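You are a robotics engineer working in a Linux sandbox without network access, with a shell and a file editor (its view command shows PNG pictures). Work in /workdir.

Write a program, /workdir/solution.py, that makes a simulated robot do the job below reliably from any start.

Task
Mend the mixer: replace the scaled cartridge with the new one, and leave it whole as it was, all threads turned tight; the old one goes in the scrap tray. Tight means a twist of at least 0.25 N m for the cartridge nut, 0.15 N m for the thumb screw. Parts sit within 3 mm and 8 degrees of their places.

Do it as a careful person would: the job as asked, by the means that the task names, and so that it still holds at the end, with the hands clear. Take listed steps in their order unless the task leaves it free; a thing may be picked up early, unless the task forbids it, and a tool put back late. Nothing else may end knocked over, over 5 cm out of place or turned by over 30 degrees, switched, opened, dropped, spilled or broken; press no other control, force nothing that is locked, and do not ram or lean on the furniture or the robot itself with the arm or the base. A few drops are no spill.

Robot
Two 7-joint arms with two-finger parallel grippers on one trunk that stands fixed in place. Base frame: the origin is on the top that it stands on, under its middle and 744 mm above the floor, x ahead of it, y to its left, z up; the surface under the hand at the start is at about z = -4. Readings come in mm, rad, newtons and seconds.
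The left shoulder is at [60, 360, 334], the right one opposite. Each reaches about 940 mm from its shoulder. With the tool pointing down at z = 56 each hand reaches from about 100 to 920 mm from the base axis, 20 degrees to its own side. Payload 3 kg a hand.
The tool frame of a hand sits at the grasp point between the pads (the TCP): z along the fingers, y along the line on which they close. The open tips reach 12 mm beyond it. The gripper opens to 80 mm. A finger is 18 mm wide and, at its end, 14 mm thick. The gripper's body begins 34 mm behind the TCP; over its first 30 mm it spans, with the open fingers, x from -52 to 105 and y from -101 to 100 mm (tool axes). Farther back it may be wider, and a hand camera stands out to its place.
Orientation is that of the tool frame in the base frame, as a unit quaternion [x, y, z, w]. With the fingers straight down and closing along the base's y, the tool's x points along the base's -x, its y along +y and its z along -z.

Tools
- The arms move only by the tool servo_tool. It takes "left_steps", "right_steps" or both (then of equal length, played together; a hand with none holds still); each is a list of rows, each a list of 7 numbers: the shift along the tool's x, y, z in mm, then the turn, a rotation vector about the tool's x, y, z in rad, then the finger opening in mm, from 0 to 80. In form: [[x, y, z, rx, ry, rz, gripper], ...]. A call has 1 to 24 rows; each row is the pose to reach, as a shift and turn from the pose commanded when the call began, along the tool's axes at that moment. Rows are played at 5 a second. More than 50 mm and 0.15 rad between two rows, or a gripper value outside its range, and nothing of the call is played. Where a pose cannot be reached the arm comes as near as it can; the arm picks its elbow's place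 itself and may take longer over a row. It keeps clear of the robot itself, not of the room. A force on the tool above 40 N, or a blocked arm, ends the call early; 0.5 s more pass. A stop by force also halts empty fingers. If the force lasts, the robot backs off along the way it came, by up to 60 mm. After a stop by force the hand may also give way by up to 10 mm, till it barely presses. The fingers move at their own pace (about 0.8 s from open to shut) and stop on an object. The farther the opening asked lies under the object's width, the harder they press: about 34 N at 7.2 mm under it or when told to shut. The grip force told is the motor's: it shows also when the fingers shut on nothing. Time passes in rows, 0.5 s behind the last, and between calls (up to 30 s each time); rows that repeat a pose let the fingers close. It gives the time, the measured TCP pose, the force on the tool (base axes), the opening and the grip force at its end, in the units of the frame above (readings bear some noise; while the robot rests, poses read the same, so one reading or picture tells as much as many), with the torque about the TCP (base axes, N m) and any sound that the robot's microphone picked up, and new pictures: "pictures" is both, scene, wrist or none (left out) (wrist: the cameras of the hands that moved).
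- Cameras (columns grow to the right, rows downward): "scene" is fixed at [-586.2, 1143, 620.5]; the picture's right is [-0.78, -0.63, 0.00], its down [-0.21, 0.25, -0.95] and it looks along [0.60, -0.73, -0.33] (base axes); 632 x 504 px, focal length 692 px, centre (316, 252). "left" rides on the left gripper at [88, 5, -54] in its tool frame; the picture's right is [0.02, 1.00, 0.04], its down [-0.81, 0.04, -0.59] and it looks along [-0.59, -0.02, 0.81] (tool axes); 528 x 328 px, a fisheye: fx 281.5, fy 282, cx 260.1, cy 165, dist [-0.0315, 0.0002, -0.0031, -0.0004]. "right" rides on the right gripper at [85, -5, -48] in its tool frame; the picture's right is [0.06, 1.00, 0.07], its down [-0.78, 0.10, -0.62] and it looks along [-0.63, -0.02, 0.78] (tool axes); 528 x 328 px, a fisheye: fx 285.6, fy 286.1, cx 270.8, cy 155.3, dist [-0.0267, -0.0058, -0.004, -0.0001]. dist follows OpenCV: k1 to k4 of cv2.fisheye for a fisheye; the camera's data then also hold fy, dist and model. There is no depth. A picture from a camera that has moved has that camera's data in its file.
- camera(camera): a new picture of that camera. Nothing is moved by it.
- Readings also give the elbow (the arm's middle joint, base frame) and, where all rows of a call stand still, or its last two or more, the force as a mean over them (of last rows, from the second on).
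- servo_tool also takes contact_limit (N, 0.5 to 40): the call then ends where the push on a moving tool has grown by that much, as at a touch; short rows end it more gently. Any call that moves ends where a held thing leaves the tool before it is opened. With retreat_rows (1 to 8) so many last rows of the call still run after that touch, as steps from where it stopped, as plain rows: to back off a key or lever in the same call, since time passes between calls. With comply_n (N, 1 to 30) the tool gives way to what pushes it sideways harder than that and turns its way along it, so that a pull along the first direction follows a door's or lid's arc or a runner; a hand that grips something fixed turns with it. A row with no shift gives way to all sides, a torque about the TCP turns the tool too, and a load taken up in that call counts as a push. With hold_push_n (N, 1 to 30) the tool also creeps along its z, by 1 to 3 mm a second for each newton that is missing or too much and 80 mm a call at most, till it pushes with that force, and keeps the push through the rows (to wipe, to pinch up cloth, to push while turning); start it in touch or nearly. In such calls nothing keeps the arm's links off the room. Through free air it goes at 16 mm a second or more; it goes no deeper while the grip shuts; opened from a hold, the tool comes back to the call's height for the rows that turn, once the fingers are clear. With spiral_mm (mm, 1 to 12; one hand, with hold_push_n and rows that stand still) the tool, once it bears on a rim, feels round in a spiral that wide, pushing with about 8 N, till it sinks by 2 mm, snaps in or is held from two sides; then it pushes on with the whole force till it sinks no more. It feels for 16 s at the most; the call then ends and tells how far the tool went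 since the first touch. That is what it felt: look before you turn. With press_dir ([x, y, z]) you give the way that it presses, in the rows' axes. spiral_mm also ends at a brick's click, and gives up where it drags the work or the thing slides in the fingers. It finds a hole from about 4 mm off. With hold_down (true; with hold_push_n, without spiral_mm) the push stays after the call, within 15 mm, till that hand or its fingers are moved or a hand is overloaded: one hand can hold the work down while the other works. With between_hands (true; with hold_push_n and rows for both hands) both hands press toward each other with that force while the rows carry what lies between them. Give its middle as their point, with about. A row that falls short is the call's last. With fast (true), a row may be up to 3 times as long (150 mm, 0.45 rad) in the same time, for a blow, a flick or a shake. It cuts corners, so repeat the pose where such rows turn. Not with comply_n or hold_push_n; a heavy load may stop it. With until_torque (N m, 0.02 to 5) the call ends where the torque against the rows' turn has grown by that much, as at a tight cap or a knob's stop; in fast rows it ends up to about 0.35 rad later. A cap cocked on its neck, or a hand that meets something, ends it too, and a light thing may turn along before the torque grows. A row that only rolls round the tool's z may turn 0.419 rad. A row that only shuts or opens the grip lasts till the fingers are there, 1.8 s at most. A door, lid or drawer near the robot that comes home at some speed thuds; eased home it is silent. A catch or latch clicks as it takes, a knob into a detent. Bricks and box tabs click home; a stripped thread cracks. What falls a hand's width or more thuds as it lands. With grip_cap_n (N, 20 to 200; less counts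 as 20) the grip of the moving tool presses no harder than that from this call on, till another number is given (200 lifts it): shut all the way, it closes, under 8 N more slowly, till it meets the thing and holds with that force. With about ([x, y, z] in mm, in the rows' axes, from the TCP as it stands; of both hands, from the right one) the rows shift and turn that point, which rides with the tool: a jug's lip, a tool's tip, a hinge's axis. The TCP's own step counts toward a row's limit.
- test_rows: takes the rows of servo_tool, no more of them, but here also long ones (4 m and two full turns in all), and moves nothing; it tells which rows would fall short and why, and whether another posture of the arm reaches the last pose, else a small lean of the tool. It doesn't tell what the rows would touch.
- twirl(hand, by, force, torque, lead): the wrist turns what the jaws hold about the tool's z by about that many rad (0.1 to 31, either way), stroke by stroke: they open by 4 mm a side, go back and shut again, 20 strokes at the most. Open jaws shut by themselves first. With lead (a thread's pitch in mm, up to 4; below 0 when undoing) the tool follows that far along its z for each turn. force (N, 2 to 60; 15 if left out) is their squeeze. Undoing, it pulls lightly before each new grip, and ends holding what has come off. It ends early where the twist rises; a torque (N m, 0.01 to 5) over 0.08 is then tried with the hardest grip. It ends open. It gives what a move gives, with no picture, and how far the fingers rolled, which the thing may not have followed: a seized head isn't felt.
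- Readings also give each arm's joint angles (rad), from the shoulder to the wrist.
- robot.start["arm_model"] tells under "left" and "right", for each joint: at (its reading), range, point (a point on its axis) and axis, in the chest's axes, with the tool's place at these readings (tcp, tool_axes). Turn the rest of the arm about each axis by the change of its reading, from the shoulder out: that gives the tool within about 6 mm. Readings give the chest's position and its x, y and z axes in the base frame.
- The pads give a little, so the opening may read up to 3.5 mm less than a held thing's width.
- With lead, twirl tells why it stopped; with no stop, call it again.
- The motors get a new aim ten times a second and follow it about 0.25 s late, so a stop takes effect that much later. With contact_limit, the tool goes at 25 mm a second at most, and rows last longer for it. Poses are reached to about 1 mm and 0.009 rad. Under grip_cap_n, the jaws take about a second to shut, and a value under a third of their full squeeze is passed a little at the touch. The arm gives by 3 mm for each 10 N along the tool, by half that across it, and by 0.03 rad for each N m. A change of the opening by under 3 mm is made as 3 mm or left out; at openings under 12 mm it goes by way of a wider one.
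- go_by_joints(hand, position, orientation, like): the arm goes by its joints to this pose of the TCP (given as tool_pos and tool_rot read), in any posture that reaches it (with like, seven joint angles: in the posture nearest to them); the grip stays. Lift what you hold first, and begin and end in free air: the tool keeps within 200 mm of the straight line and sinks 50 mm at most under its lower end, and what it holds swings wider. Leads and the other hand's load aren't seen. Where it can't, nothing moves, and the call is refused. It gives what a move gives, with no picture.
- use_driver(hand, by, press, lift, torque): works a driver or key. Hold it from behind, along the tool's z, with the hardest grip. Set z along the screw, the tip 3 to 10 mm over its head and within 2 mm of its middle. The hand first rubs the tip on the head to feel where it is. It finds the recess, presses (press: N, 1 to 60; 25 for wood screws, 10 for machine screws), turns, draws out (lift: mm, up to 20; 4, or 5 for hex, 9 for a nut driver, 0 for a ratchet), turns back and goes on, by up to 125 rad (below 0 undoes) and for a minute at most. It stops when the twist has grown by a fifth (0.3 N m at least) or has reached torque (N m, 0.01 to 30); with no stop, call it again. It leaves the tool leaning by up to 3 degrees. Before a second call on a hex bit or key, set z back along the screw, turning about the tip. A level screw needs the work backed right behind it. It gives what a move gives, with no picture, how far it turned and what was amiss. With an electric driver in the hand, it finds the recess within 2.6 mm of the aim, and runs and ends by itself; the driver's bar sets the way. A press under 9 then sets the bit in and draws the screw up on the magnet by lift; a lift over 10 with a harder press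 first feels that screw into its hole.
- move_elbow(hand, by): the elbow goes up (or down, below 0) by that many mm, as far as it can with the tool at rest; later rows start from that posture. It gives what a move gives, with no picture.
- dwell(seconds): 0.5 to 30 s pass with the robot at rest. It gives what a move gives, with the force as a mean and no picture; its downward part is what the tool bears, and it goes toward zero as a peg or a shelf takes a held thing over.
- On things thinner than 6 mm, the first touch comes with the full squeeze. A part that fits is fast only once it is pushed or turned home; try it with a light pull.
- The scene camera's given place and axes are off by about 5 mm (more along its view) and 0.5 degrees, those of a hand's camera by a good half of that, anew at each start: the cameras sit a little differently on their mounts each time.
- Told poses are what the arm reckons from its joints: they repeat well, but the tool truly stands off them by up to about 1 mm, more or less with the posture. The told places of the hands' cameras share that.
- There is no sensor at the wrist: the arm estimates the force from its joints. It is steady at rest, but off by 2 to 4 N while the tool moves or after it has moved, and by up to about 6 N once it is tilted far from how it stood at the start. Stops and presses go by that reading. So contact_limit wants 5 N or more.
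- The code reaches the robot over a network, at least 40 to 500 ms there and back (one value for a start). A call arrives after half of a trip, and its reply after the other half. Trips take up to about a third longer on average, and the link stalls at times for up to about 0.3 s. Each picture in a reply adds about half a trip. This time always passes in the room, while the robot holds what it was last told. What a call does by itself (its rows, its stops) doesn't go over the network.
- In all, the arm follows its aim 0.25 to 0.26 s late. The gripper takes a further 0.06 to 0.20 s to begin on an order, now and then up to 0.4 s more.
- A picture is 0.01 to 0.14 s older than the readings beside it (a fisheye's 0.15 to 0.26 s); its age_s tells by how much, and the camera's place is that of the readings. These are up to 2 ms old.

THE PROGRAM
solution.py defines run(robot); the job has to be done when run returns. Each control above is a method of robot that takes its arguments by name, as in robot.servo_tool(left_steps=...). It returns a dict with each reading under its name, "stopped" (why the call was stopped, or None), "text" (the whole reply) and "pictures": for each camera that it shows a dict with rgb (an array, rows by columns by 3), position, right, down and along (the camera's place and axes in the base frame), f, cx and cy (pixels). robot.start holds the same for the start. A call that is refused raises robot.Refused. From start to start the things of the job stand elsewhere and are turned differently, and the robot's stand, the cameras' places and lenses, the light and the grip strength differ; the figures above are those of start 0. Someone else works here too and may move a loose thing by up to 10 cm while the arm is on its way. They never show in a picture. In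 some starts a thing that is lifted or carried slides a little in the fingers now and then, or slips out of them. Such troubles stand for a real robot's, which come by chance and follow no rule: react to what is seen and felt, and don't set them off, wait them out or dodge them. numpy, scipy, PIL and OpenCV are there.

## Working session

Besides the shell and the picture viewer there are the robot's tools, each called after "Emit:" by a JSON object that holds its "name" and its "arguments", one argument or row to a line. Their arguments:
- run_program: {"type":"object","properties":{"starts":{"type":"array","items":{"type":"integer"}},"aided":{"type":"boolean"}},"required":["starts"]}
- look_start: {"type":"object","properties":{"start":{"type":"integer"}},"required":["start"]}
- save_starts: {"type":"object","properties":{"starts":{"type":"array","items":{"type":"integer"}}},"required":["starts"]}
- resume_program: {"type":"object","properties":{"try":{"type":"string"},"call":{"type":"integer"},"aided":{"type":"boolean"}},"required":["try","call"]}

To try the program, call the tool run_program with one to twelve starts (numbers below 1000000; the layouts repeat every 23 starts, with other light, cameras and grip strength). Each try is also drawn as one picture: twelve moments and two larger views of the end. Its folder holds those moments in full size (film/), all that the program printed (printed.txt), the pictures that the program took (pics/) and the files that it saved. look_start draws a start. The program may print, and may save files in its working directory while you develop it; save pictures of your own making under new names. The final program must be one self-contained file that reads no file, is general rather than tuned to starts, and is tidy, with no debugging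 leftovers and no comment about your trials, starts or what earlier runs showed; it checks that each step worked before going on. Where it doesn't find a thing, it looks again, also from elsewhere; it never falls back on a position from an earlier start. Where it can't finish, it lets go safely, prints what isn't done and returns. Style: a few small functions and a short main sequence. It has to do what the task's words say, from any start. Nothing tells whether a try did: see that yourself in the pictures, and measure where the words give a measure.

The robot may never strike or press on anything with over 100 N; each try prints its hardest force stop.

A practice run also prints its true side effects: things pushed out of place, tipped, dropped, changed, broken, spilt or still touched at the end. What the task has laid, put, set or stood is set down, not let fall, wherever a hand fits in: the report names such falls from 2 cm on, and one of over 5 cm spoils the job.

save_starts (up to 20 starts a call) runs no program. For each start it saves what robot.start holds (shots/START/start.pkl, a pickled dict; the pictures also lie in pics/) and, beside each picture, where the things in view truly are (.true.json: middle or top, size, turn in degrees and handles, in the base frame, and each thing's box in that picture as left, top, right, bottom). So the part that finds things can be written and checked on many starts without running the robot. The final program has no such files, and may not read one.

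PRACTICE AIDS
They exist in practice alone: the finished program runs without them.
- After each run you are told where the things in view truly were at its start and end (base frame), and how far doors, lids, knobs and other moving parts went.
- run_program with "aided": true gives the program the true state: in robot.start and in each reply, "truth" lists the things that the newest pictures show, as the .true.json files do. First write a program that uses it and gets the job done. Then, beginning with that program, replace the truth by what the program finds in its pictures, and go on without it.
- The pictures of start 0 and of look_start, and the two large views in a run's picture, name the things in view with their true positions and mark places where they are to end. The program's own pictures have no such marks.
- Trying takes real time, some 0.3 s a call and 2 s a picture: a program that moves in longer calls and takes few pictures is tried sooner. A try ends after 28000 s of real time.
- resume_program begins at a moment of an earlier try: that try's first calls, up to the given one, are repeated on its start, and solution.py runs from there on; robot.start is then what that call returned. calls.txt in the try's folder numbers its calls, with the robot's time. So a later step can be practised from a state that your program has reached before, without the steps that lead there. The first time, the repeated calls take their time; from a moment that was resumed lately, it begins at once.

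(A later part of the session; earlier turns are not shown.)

View /workdir/dev/ov0.png

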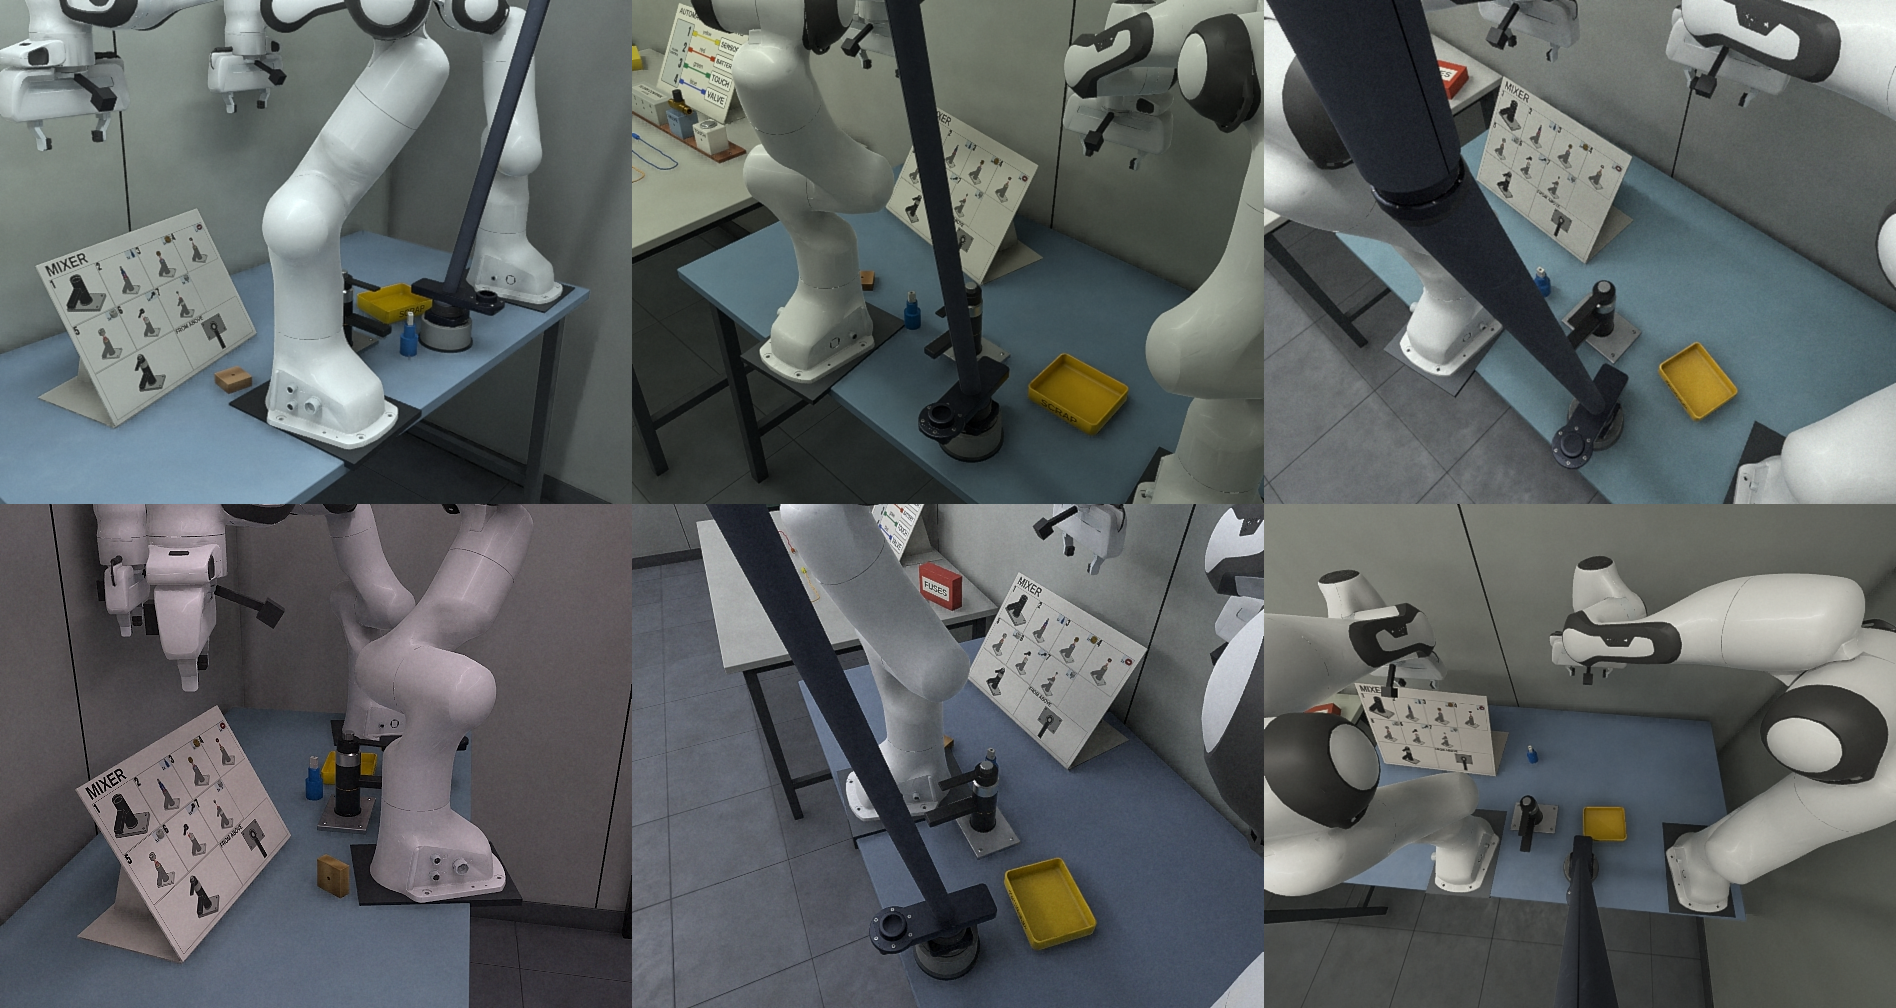

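View /workdir/dev/ov1.png

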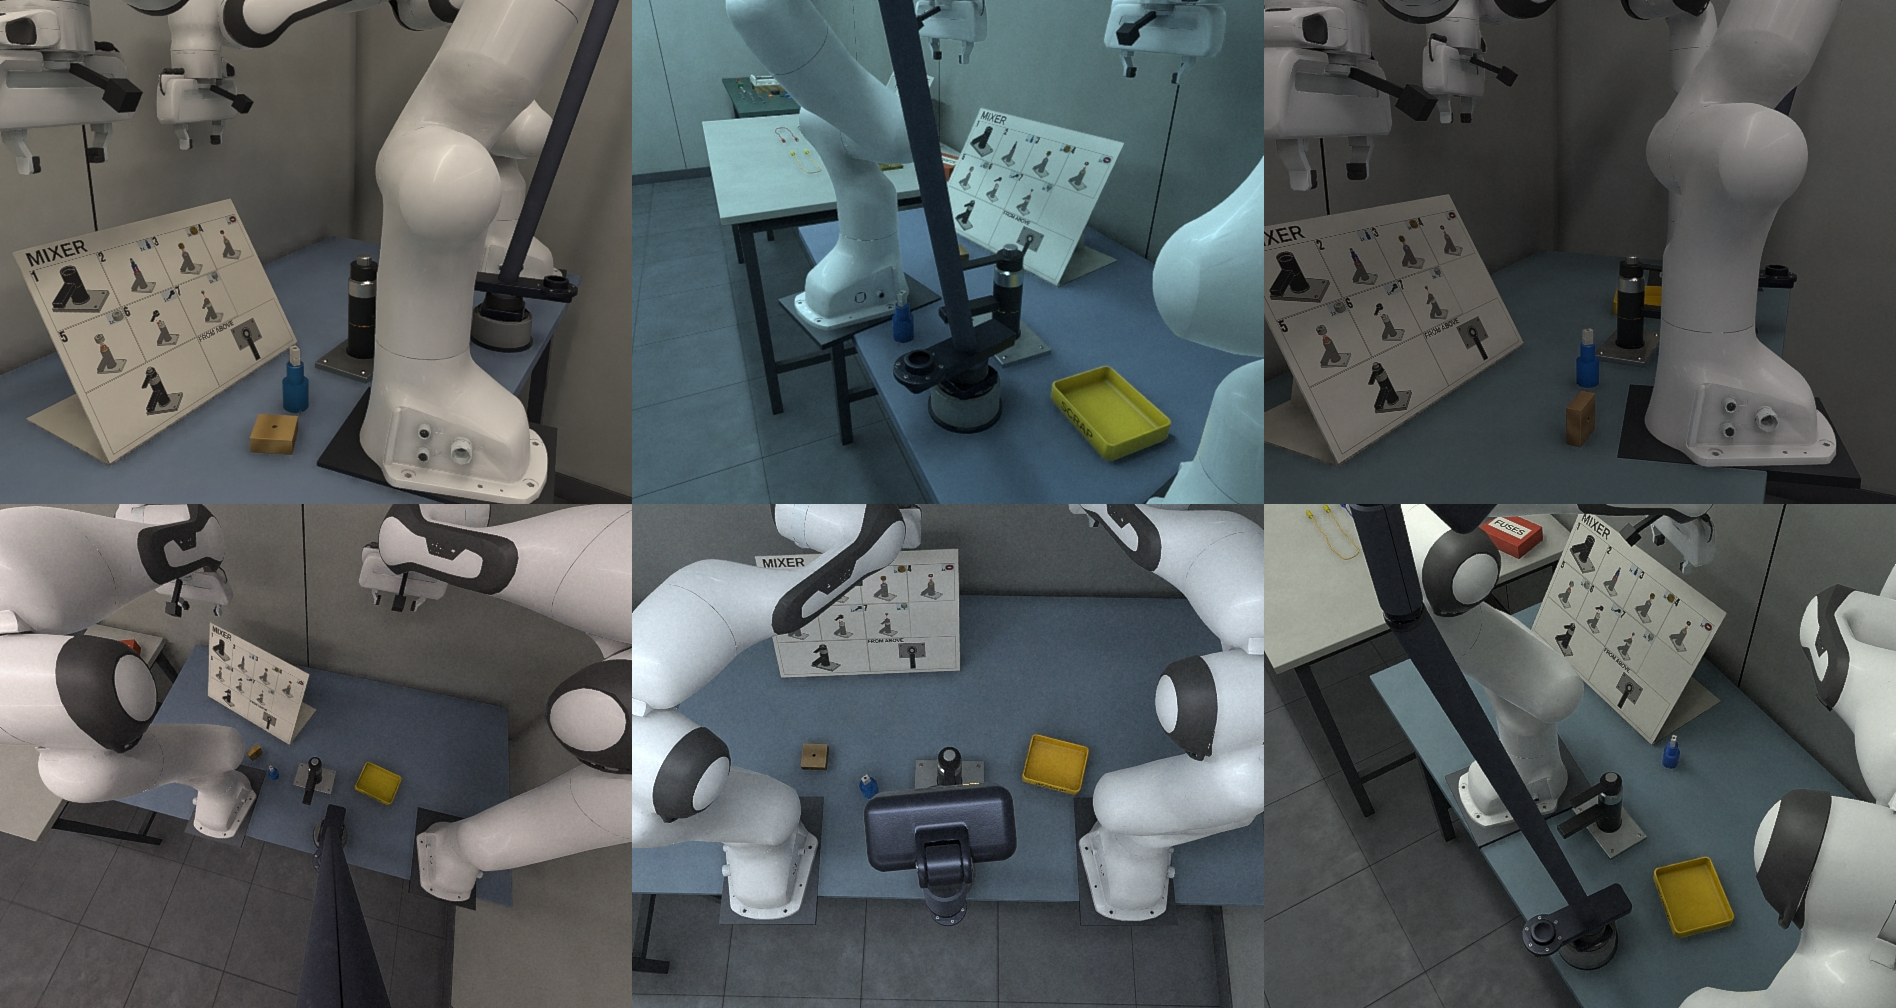

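View /workdir/dev/ov2.png

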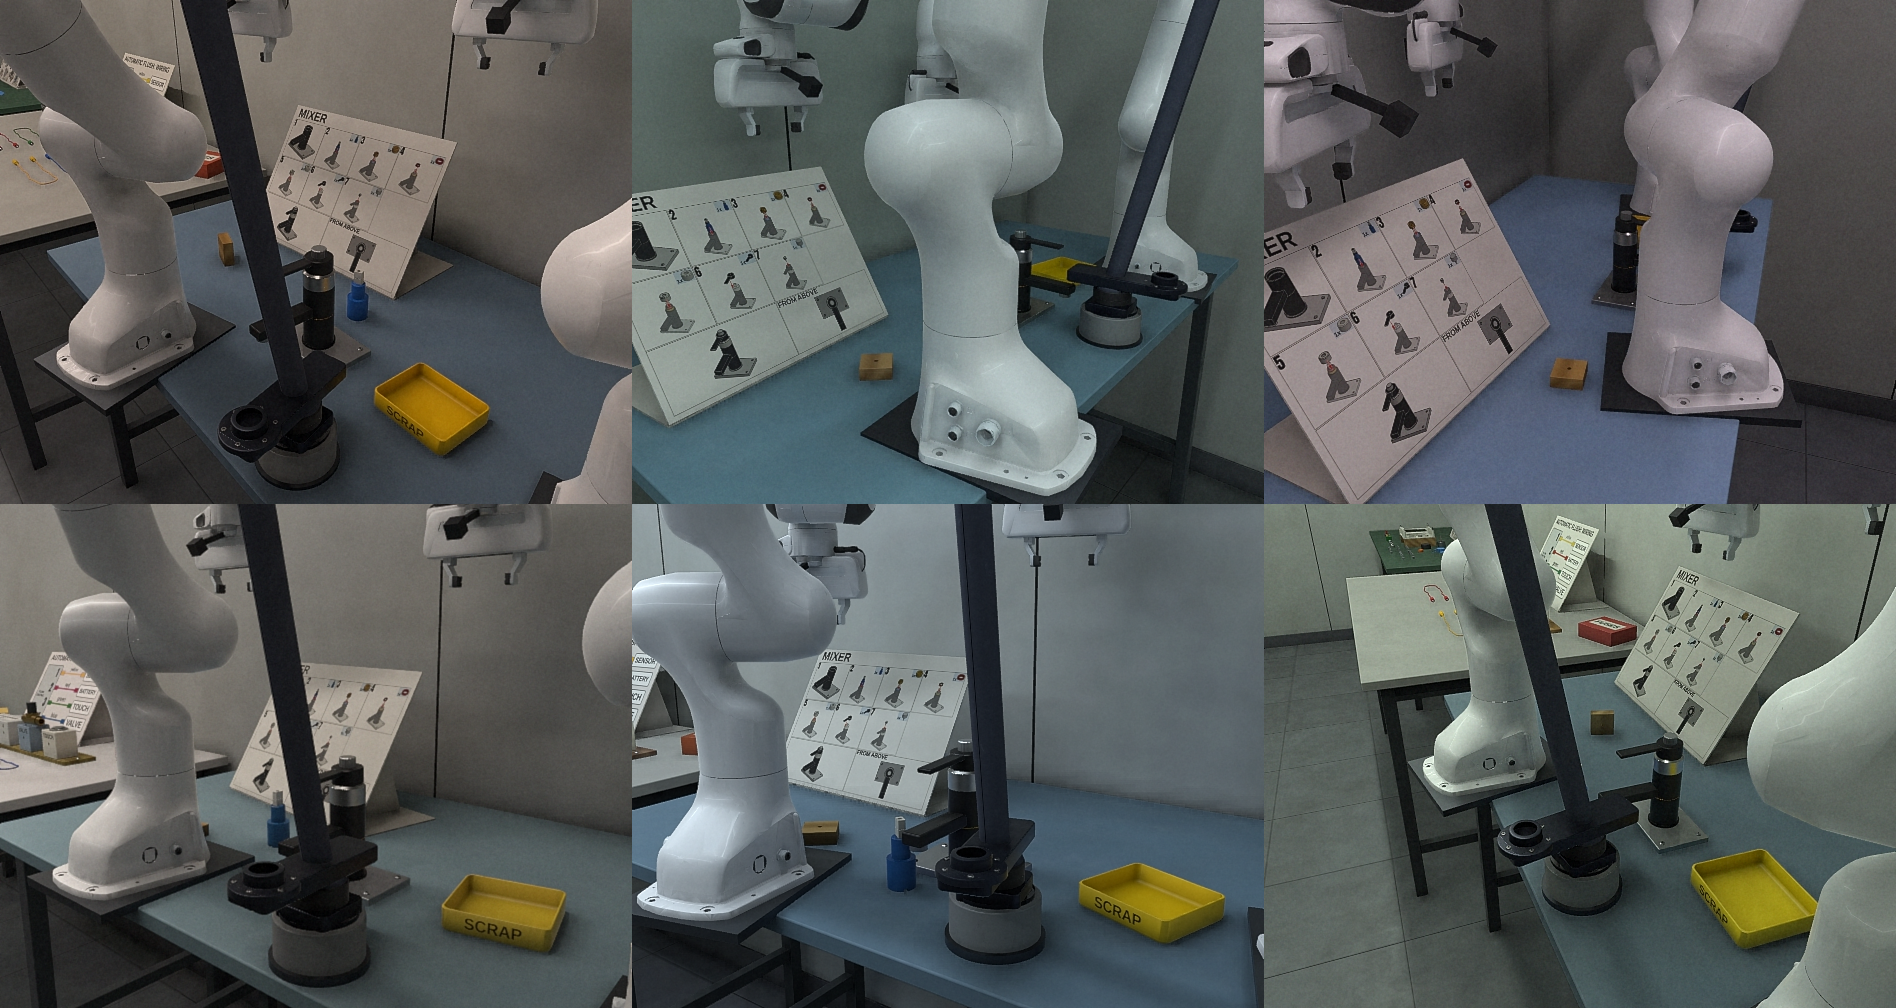

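View /workdir/dev/ov3.png

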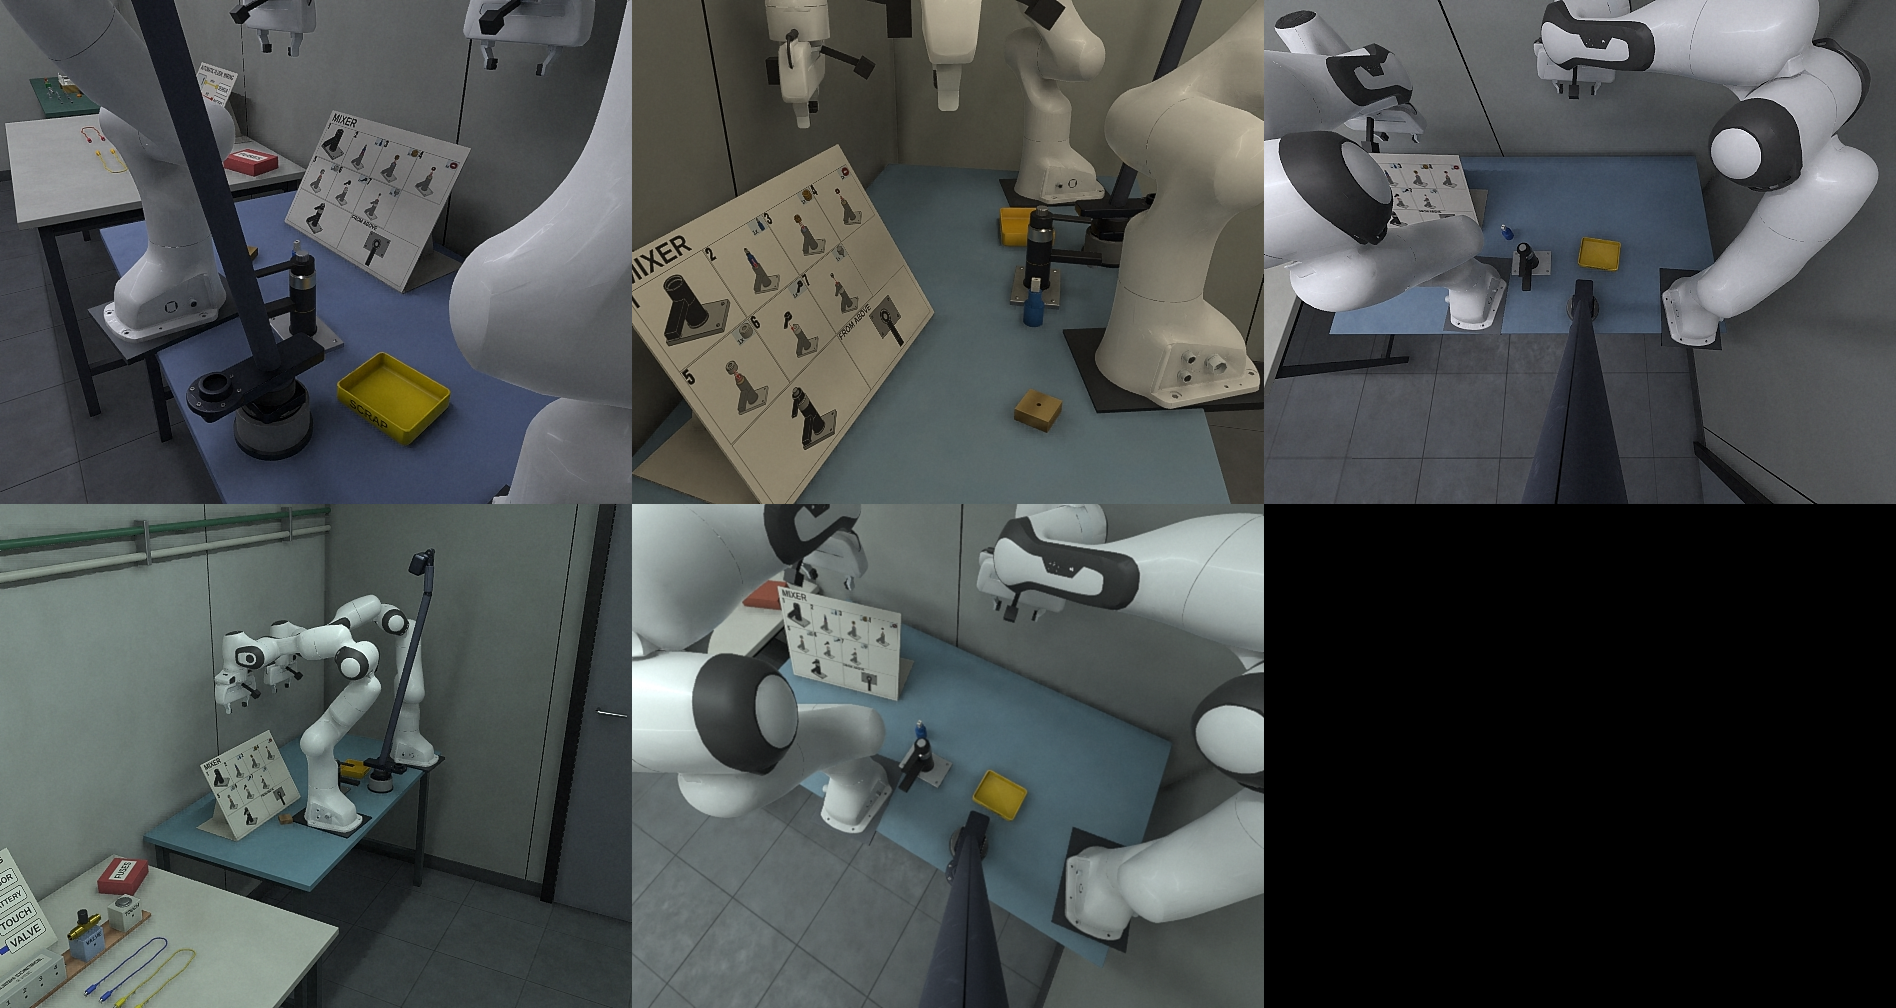

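```bash
cd /workdir; cat > dev/lib0.py <<'E'
import numpy as np, cv2, pickle
from scipy.spatial.transform import Rotation as Rot

def down(yaw):
    return Rot.from_euler('z', yaw).as_matrix() @ np.diag([-1., 1, -1])

class Arm:
    def __init__(s, robot, side):
        s.robot, s.side, s.last = robot, side, robot.start
        s.grip = robot.start[side + '_opening']
        if robot.start[side + '_finger_force'] > 5: s.grip = 0
        s.grip = min(80, s.grip)
    def get(s, k): return np.array(s.last[s.side + '_' + k], float)
    @property
    def p(s): return s.get('tool_pos')
    @property
    def R(s): return Rot.from_quat(s.get('tool_rot')).as_matrix()
    @property
    def yaw(s): return np.arctan2(-s.R[1,0], -s.R[0,0])
    def rows(s, rows, **kw):
        s.last = s.robot.servo_tool(**{s.side + '_steps': [list(map(float, r)) for r in rows]}, **kw)
        if s.last['stopped']: print('  stopped:', s.last['stopped'])
        return s.last
    def move(s, p, R=None, grip=None, step=45, **kw):
        if grip is not None: s.grip = grip
        R = s.R if R is None else R
        while True:
            d = s.R.T @ (np.array(p, float) - s.p)
            w = Rot.from_matrix(s.R.T @ R).as_rotvec()
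            n = max(1, int(np.ceil(max(np.linalg.norm(d) / step, np.linalg.norm(w) / 0.14))))
            r = s.rows([[*(d * k / n), *(w * k / n), s.grip] for k in range(1, min(n, 24) + 1)], **kw)
            if n <= 24 or r['stopped']: return r
    def jaws(s, g, **kw):
        s.grip = g
        return s.rows([[0,0,0,0,0,0,g]]*3, **kw)
    def shot(s, name=None):
        r = s.robot.camera(camera=s.side)
        pic = r['pictures'][s.side]
        pic['tool_p'], pic['tool_R'] = s.p, s.R
        pic['truth'] = r.get('truth')
        pic['opening'] = s.get('opening')
        if name: pickle.dump(pic, open(name + '.pkl', 'wb'))
        return pic
    def say(s, t=''):
        print(t, 'p', s.p, 'yaw %.1f' % np.degrees(s.yaw), 'F', s.get('ft_force'), 'T', s.get('wrist_torque'), 'open', s.get('opening'), s.get('finger_force'), 'q', s.get('joint angles'), 't', s.last['clock'])

def things(r):
    t = r['truth']
    if isinstance(t, dict): t = t['things']
    return {x['name']: x for x in t}

CAM_P = np.array([85., -5, -48]); CAM_A = np.array([-0.63, -0.02, 0.78])
def view_pose(target, yaw, dist, pitch=0.0):
    R = down(yaw) @ Rot.from_euler('y', pitch).as_matrix()
    return np.array(target, float) - R @ (CAM_P + dist * CAM_A), R
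E
cat > dev/e1.py <<'E'
def run(robot):
    a = Arm(robot, 'right'); l = Arm(robot,'left')
    print(robot.start['truth'])
    T = things(robot.start)
    L = np.array(T['leaflet']['centre']); ly = np.radians(T['leaflet']['yaw'] + 90)
    u = np.array([-np.sin(ly), np.cos(ly), 0]); f = np.array([np.cos(ly), np.sin(ly), 0])
    l.move([350, 700, 450]); l.say()
    a.move([330,-50,380], down(0)); a.say(); a.shot('a0')
    print(a.last['text'])
    for k, (du, dz) in enumerate([(-130, 60), (-40, 60), (50, 60), (130,60), (130,0), (50,0), (-40,0)]):
        p, R = view_pose(L + du * u + [0, 0, dz]+f*dz*0.5, ly, 135, -0.1)
        a.move(p, R); a.say(); a.shot('l%d' % k)
    a.move([330,0,330], down(0))
    S = np.array(T['thumb screw']['centre'])
    for k, y in enumerate([0, 0.8, 1.57, 2.4]):
        a.move(S + [0, 0, 60], down(y)); a.say(); a.shot('m%d' % k)
    a.move(S + [0, 0, 160], down(1.57)); a.say(); a.shot('m5')
    C = np.array(T['new cartridge']['centre'])
    for k, y in enumerate([1.57, 0.8]):
        a.move(C + [0, 0, 140], down(y)); a.say(); a.shot('c%d' % k)
E
cat dev/lib0.py dev/e1.py > solution.py
```

```text
(no output)
```

Emit:
{"name": "run_program", "arguments": {
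  "starts": [10],
  "aided": true
}}

```text
start 10: the program ran to its end; ended at 38 s after 32 calls; force stops 0; side effects: none; picture: runs/004_start10/film.png
truly, at the start (base frame, mm): new cartridge middle [172.0, 165.0, 41.0], turned 127.0 degrees; mixer handle middle [156.0, -1.0, 146.0], turned -91.0 degrees; tap shroud middle [191.0, -2.0, 123.0], turned -91.0 degrees; thumb screw middle [191.0, -2.0, 158.0], turned -139.0 degrees; scrap top [227.0, -224.0, 0.0], turned -105.0 degrees; leaflet middle [532.0, 179.0, 121.0], turned -87.0 degrees
truly, at the end (base frame, mm): new cartridge middle [172.0, 165.0, 41.0], turned 127.0 degrees; mixer handle middle [156.0, -1.0, 146.0], turned -91.0 degrees; tap shroud middle [191.0, -2.0, 123.0], turned -91.0 degrees; thumb screw middle [191.0, -2.0, 158.0], turned -139.0 degrees; scrap top [227.0, -224.0, 0.0], turned -105.0 degrees; screw rest middle [244.0, 284.0, 6.0], turned -92.0 degrees; leaflet middle [536.0, 178.0, 121.0], turned -88.0 degrees; scrap tray middle [227.0, -224.0, 10.0], turned -105.0 degrees
s: [329.5, -50.2, 380.2]
right_tool_rot: [0.001, 1.0, -0.002, 0.002]
right_ft_force: [-1.1, -0.8, 0.9]
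right_wrist_torque: [0.09, -0.24, 0.05]
right_opening: 80.2
right_finger_force: 0.0
right_joint angles: [0.337, -0.51, 0.454, 2.402, 0.225, 1.213, 0.661]
right_elbow: [-35.8, -355.1, 646.0]
right joints allow a turn about the tool's z of: [1.92, -5.411]
chest position: [0.1, 0.1, 333.8]
chest axes: [[1.0, 0.0, 0.0], [0.0, 1.0, 0.0], [0.0, 0.0, 1.0]]
 p [561.5  59.7 237.8] yaw 3.0 F [0.1 0.7 1.1] T [-0.12  0.04  0.08] open 80.2 0.0 q [ 0.291  0.412  0.461  1.824 -0.304  0.888  0.846] t 8.8
 p [557.7 147.7 237.1] yaw 2.9 F [-1.7  0.2  0.1] T [-0.01 -0.11  0.15] open 80.2 0.0 q [ 0.459  0.593  0.438  1.541 -0.37   1.009  0.962] t 10.4
 p [553.  237.8 238.7] yaw 3.4 F [-1.6 -0.4 -0.5] T [-0.04 -0.09  0.05] open 80.2 0.0 q [ 0.649  0.841  0.405  1.112 -0.405  1.192  1.005] t 12.1
 p [550.4 287.7 238.7] yaw 2.9 F [-1.7 -0.9  2. ] T [ 0.06 -0.19  0.21] open 80.2 0.1 q [ 0.831  1.162  0.37   0.51  -0.419  1.44   0.965] t 14.2
 p [519.4 315.7 178.1] yaw 2.9 F [-0.5 -0.8  1.3] T [ 0.11 -0.08  0.14] open 80.2 0.0 q [ 0.874  1.211  0.358  0.574 -0.428  1.333  1.037] t 15.7
 p [523.  236.  178.2] yaw 3.1 F [-1.3  0.4 -0.5] T [-0.1   0.01  0.17] open 80.2 0.0 q [ 0.614  0.834  0.447  1.302 -0.469  1.04   1.1  ] t 17.9
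 p [528.8 147.2 177.6] yaw 3.1 F [-1.3  0.5 -0.2] T [-0.08 -0.08  0.24] open 80.2 0.0 q [ 0.445  0.62   0.459  1.676 -0.436  0.871  1.044] t 19.5
 p [190.8  -2.6 218.5] yaw -0.1 F [-1.4  1.7  0.5] T [-0.08 -0.04  0.12] open 80.2 0.2 q [ 0.496 -0.435  0.771  2.73   0.429  0.778  0.906] t 23.7
 p [191.4  -1.8 218.1] yaw 46.2 F [-2.4  0.7  1.3] T [-0.01 -0.15  0.15] open 80.2 0.0 q [ 0.635 -0.382  0.62   2.731  0.325  0.756  0.175] t 26.1
 p [190.7  -1.4 217.8] yaw 90.0 F [-1.2  1.1  0.5] T [-0.07 -0.1   0.3 ] open 80.2 0.1 q [ 0.766 -0.356  0.482  2.738  0.248  0.735 -0.534] t 28.4
 p [191.4  -2.3 217.8] yaw 137.5 F [-1.7  0.1  0.1] T [ 0.05 -0.2   0.09] open 80.2 0.1 q [ 0.899 -0.34   0.34   2.744  0.166  0.724 -1.304] t 30.6
 p [190.9  -1.7 317.9] yaw 89.5 F [-0.7 -0.8 -1.2] T [0.05 0.05 0.25] open 80.2 0.0 q [ 0.768 -0.546  0.428  2.601  0.251  1.059 -0.548] t 32.9
 p [171.3 164.3 180.8] yaw 90.2 F [-1.1 -1.   0.1] T [-0.02 -0.02  0.07] open 80.2 0.0 q [ 0.744  0.229  0.62   2.253 -0.202  0.719 -0.068] t 35.1
 p [172.3 165.1 181.1] yaw 45.8 F [-0.6 -1.5 -0.1] T [ 0.11 -0.06  0.07] open 80.2 0.1 q [ 0.833  0.211  0.527  2.264 -0.159  0.695  0.672] t 37.4
```

```bash
cd /workdir; ls runs/004_start10 runs/004_start10/pics | head -70; head -c 3000 runs/004_start10/printed.txt; cat > dev/mont.py <<'E'
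import sys,pickle,numpy as np,cv2,glob
from PIL import Image
def load(f):
    if f.endswith('.pkl'): return pickle.load(open(f,'rb'))['rgb']
    return np.array(Image.open(f).convert('RGB'))
def mont(ims,cols,out,scale=1,labels=None):
    ims=[cv2.resize(i,None,fx=scale,fy=scale,interpolation=cv2.INTER_CUBIC) for i in ims]
    if labels:
        for i,l in zip(ims,labels): cv2.putText(i,str(l),(3,14),0,0.45,(255,255,0),1)
    h=max(i.shape[0] for i in ims); w=max(i.shape[1] for i in ims)
    ims=[np.pad(i,((0,h-i.shape[0]),(0,w-i.shape[1]),(0,0))) for i in ims]
    while len(ims)%cols: ims.append(ims[0]*0)
    Image.fromarray(np.vstack([np.hstack(ims[i:i+cols]) for i in range(0,len(ims),cols)])).save(out)
if __name__=='__main__':
    cols=int(sys.argv[1]); sc=float(sys.argv[2]); fs=sys.argv[3:]
    crop=None
    if fs[0].startswith('c='): crop=list(map(int,fs[0][2:].split(','))); fs=fs[1:]
    ims=[load(f) for f in fs]
    if crop: ims=[np.ascontiguousarray(i[crop[1]:crop[3],crop[0]:crop[2]]) for i in ims]
    ims=[(255*(i/255.)**0.75).astype(np.uint8) for i in ims]
    mont(ims,cols,'/workdir/dev/m.png',sc,[f.split('/')[-1] for f in fs])
E
python3 dev/mont.py 2 1.7 runs/004_start10/l{0,1,2,5}.pkl; cp dev/m.png dev/m1.png;  python3 dev/mont.py 2 1.7 runs/004_start10/{m0,m2,m3,m5,c0,c1}.pkl
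```

```text
runs/004_start10:
a0.pkl
c0.pkl
c1.pkl
calls.txt
film
film.png
l0.pkl
l1.pkl
l2.pkl
l3.pkl
l4.pkl
l5.pkl
l6.pkl
m0.pkl
m1.pkl
m2.pkl
m3.pkl
m5.pkl
pics
printed.txt
solution.py

runs/004_start10/pics:
000_left.json
000_left.png
000_right.json
000_right.png
000_scene.json
000_scene.png
004_right.json
004_right.png
006_right.json
006_right.png
008_right.json
008_right.png
011_right.json
011_right.png
013_right.json
013_right.png
015_right.json
015_right.png
018_right.json
018_right.png
020_right.json
020_right.png
024_right.json
024_right.png
026_right.json
026_right.png
028_right.json
028_right.png
031_right.json
031_right.png
033_right.json
033_right.png
035_right.json
035_right.png
038_right.json
038_right.png
[{'name': 'new cartridge', 'centre': [172.0, 165.0, 41.0], 'size': [36.0, 36.0, 90.0], 'yaw': 127.0, 'tilt': 0, 'foot_top_z': [-4.0, 85.0]}, {'name': 'mixer handle', 'centre': [156.0, -1.0, 146.0], 'size': [44.0, 113.0, 21.0], 'yaw': -91.0, 'tilt': 2, 'foot_top_z': [134.0, 159.0]}, {'name': 'tap shroud', 'centre': [191.0, -2.0, 123.0], 'size': [49.0, 49.0, 25.0], 'yaw': -91.0, 'tilt': 0, 'foot_top_z': [110.0, 135.0]}, {'name': 'thumb screw', 'centre': [191.0, -2.0, 158.0], 'size': [23.0, 23.0, 27.0], 'yaw': -139.0, 'tilt': 0, 'foot_top_z': [144.0, 171.0]}, {'name': 'scrap', 'top': [227.0, -224.0, 0.0], 'size': [116.0, 97.0], 'yaw': -105.0}, {'name': 'leaflet', 'centre': [532.0, 179.0, 121.0], 'size': [397.0, 182.0, 251.0], 'yaw': -87.0, 'tilt': 0, 'foot_top_z': [-4.0, 247.0]}]
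 p [350.1 700.  450.2] yaw -0.1 F [-1.1 -0.2 -0.2] T [ 0.01 -0.15  0.01] open 80.2 0.2 q [-0.04  -0.48  -0.672  2.135 -0.295  1.403 -0.606] t 4.0
 p [329.5 -50.2 380.2] yaw -0.1 F [-1.1 -0.8  0.9] T [ 0.09 -0.24  0.05] open 80.2 0.0 q [ 0.337 -0.51   0.454  2.402  0.225  1.213  0.661] t 6.3
clock: 6.3
left_tool_pos: [350.1, 700.0, 450.2]
left_tool_rot: [0.001, 1.0, -0.001, 0.0]
left_ft_force: [-1.2, -0.3, -0.2]
left_wrist_torque: [0.02, -0.18, 0.01]
left_opening: 80.2
left_finger_force: 0.1
left_joint angles: [-0.04, -0.48, -0.672, 2.135, -0.297, 1.403, -0.606]
left_elbow: [-31.1, 408.0, 644.0]
right_tool_pos: [329.5, -50.2, 380.2]
right_tool_rot: [0.001, 1.0, -0.002, 0.002]
right_ft_force: [-1.1, -0.8, 0.9]
right_wrist_torque: [0.09, -0.24, 0.05]
right_opening: 80.2
right_finger_force: 0.0
right_joint angles: [0.337, -0.51, 0.454, 2.402, 0.225, 1.213, 0.661]
right_elbow: [-35.8, -355.1, 646.0]
right joints allow a turn about the tool's z of: [1.92, -5.411]
chest position: [0.1, 0.1, 333.8]
chest axes: [[1.0, 0.0, 0.0], [0.0, 1.0, 0.0], [0.0, 0.0, 1.0]]
 p [561.5  59.7 237.8] yaw 3.0 F [0.1 0.7 1.1] T [-0.12  0.04  0.08] open 80.2 0.0 q [ 0.291  0.412  0.461  1.824 -0.304  0.888  0.846] t 8.8
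 p [557.7 147.7 237.1] yaw 2.9 F [-1.7  0.2  0.1] T [-0.01 -0.11  0.15] open 80.2 0.0 q [ 0.459  0.593  0.438  1.541 -0.37   1.009  0.962] t 10.4
 p [553.  237.8 238.7] yaw 3.4 F [-1.6 -0.4 -0.5] T [-0.04 -0.09  0.05] open 80.2 0.0 q [ 0.649  0.841  0.405  1.112 -0.405  1.192  1.005] t 12.1
 p [550.4 287.7 238.7] yaw 2.9 F [-1.7 -0.9  2. ] T [ 0.06 -0.19  0.21] open 80.2 0.1 q [ 0.831  1.162  0.37   0.51  -0.419  1.44   0.965] t 14.2
 p [519.4 315.7 178.1] yaw 2.9 F [-0.5 -0.8  1.3] T [ 0.11 -0.08  0.14] open 80.2 0.0 q [ 0.874  1.211  0.358  0.574 -0.428  1.333  1.037] t 15.7
 p [523.  236.  178.2] yaw 3.1 F [-1.3  0.4 -0.5] T [-0.1   0.01  0.17] open 80.2 0.0 q [ 0.614  0.834  0.447  1.302 -0.469  1.04   1.1  ] t 17.9
 p [528.8 147.2 177.6] yaw 3.1 F [-1.3  0.5 -0.2] T [-0.08 -0.08  0.24] open 80.2 0.0 q [ 0.445  0.62   0.459  1.676 -0.436  0.871  1.044] t 19.5
 p [190.8  -2.6 218.5] yaw -0.1 F [-1.4  1.7  0.5] T [-0.08 -0.04  0.12] open 80.2 0.2 q [ 0.496 -0.435  0.771  2.73   0.429
```

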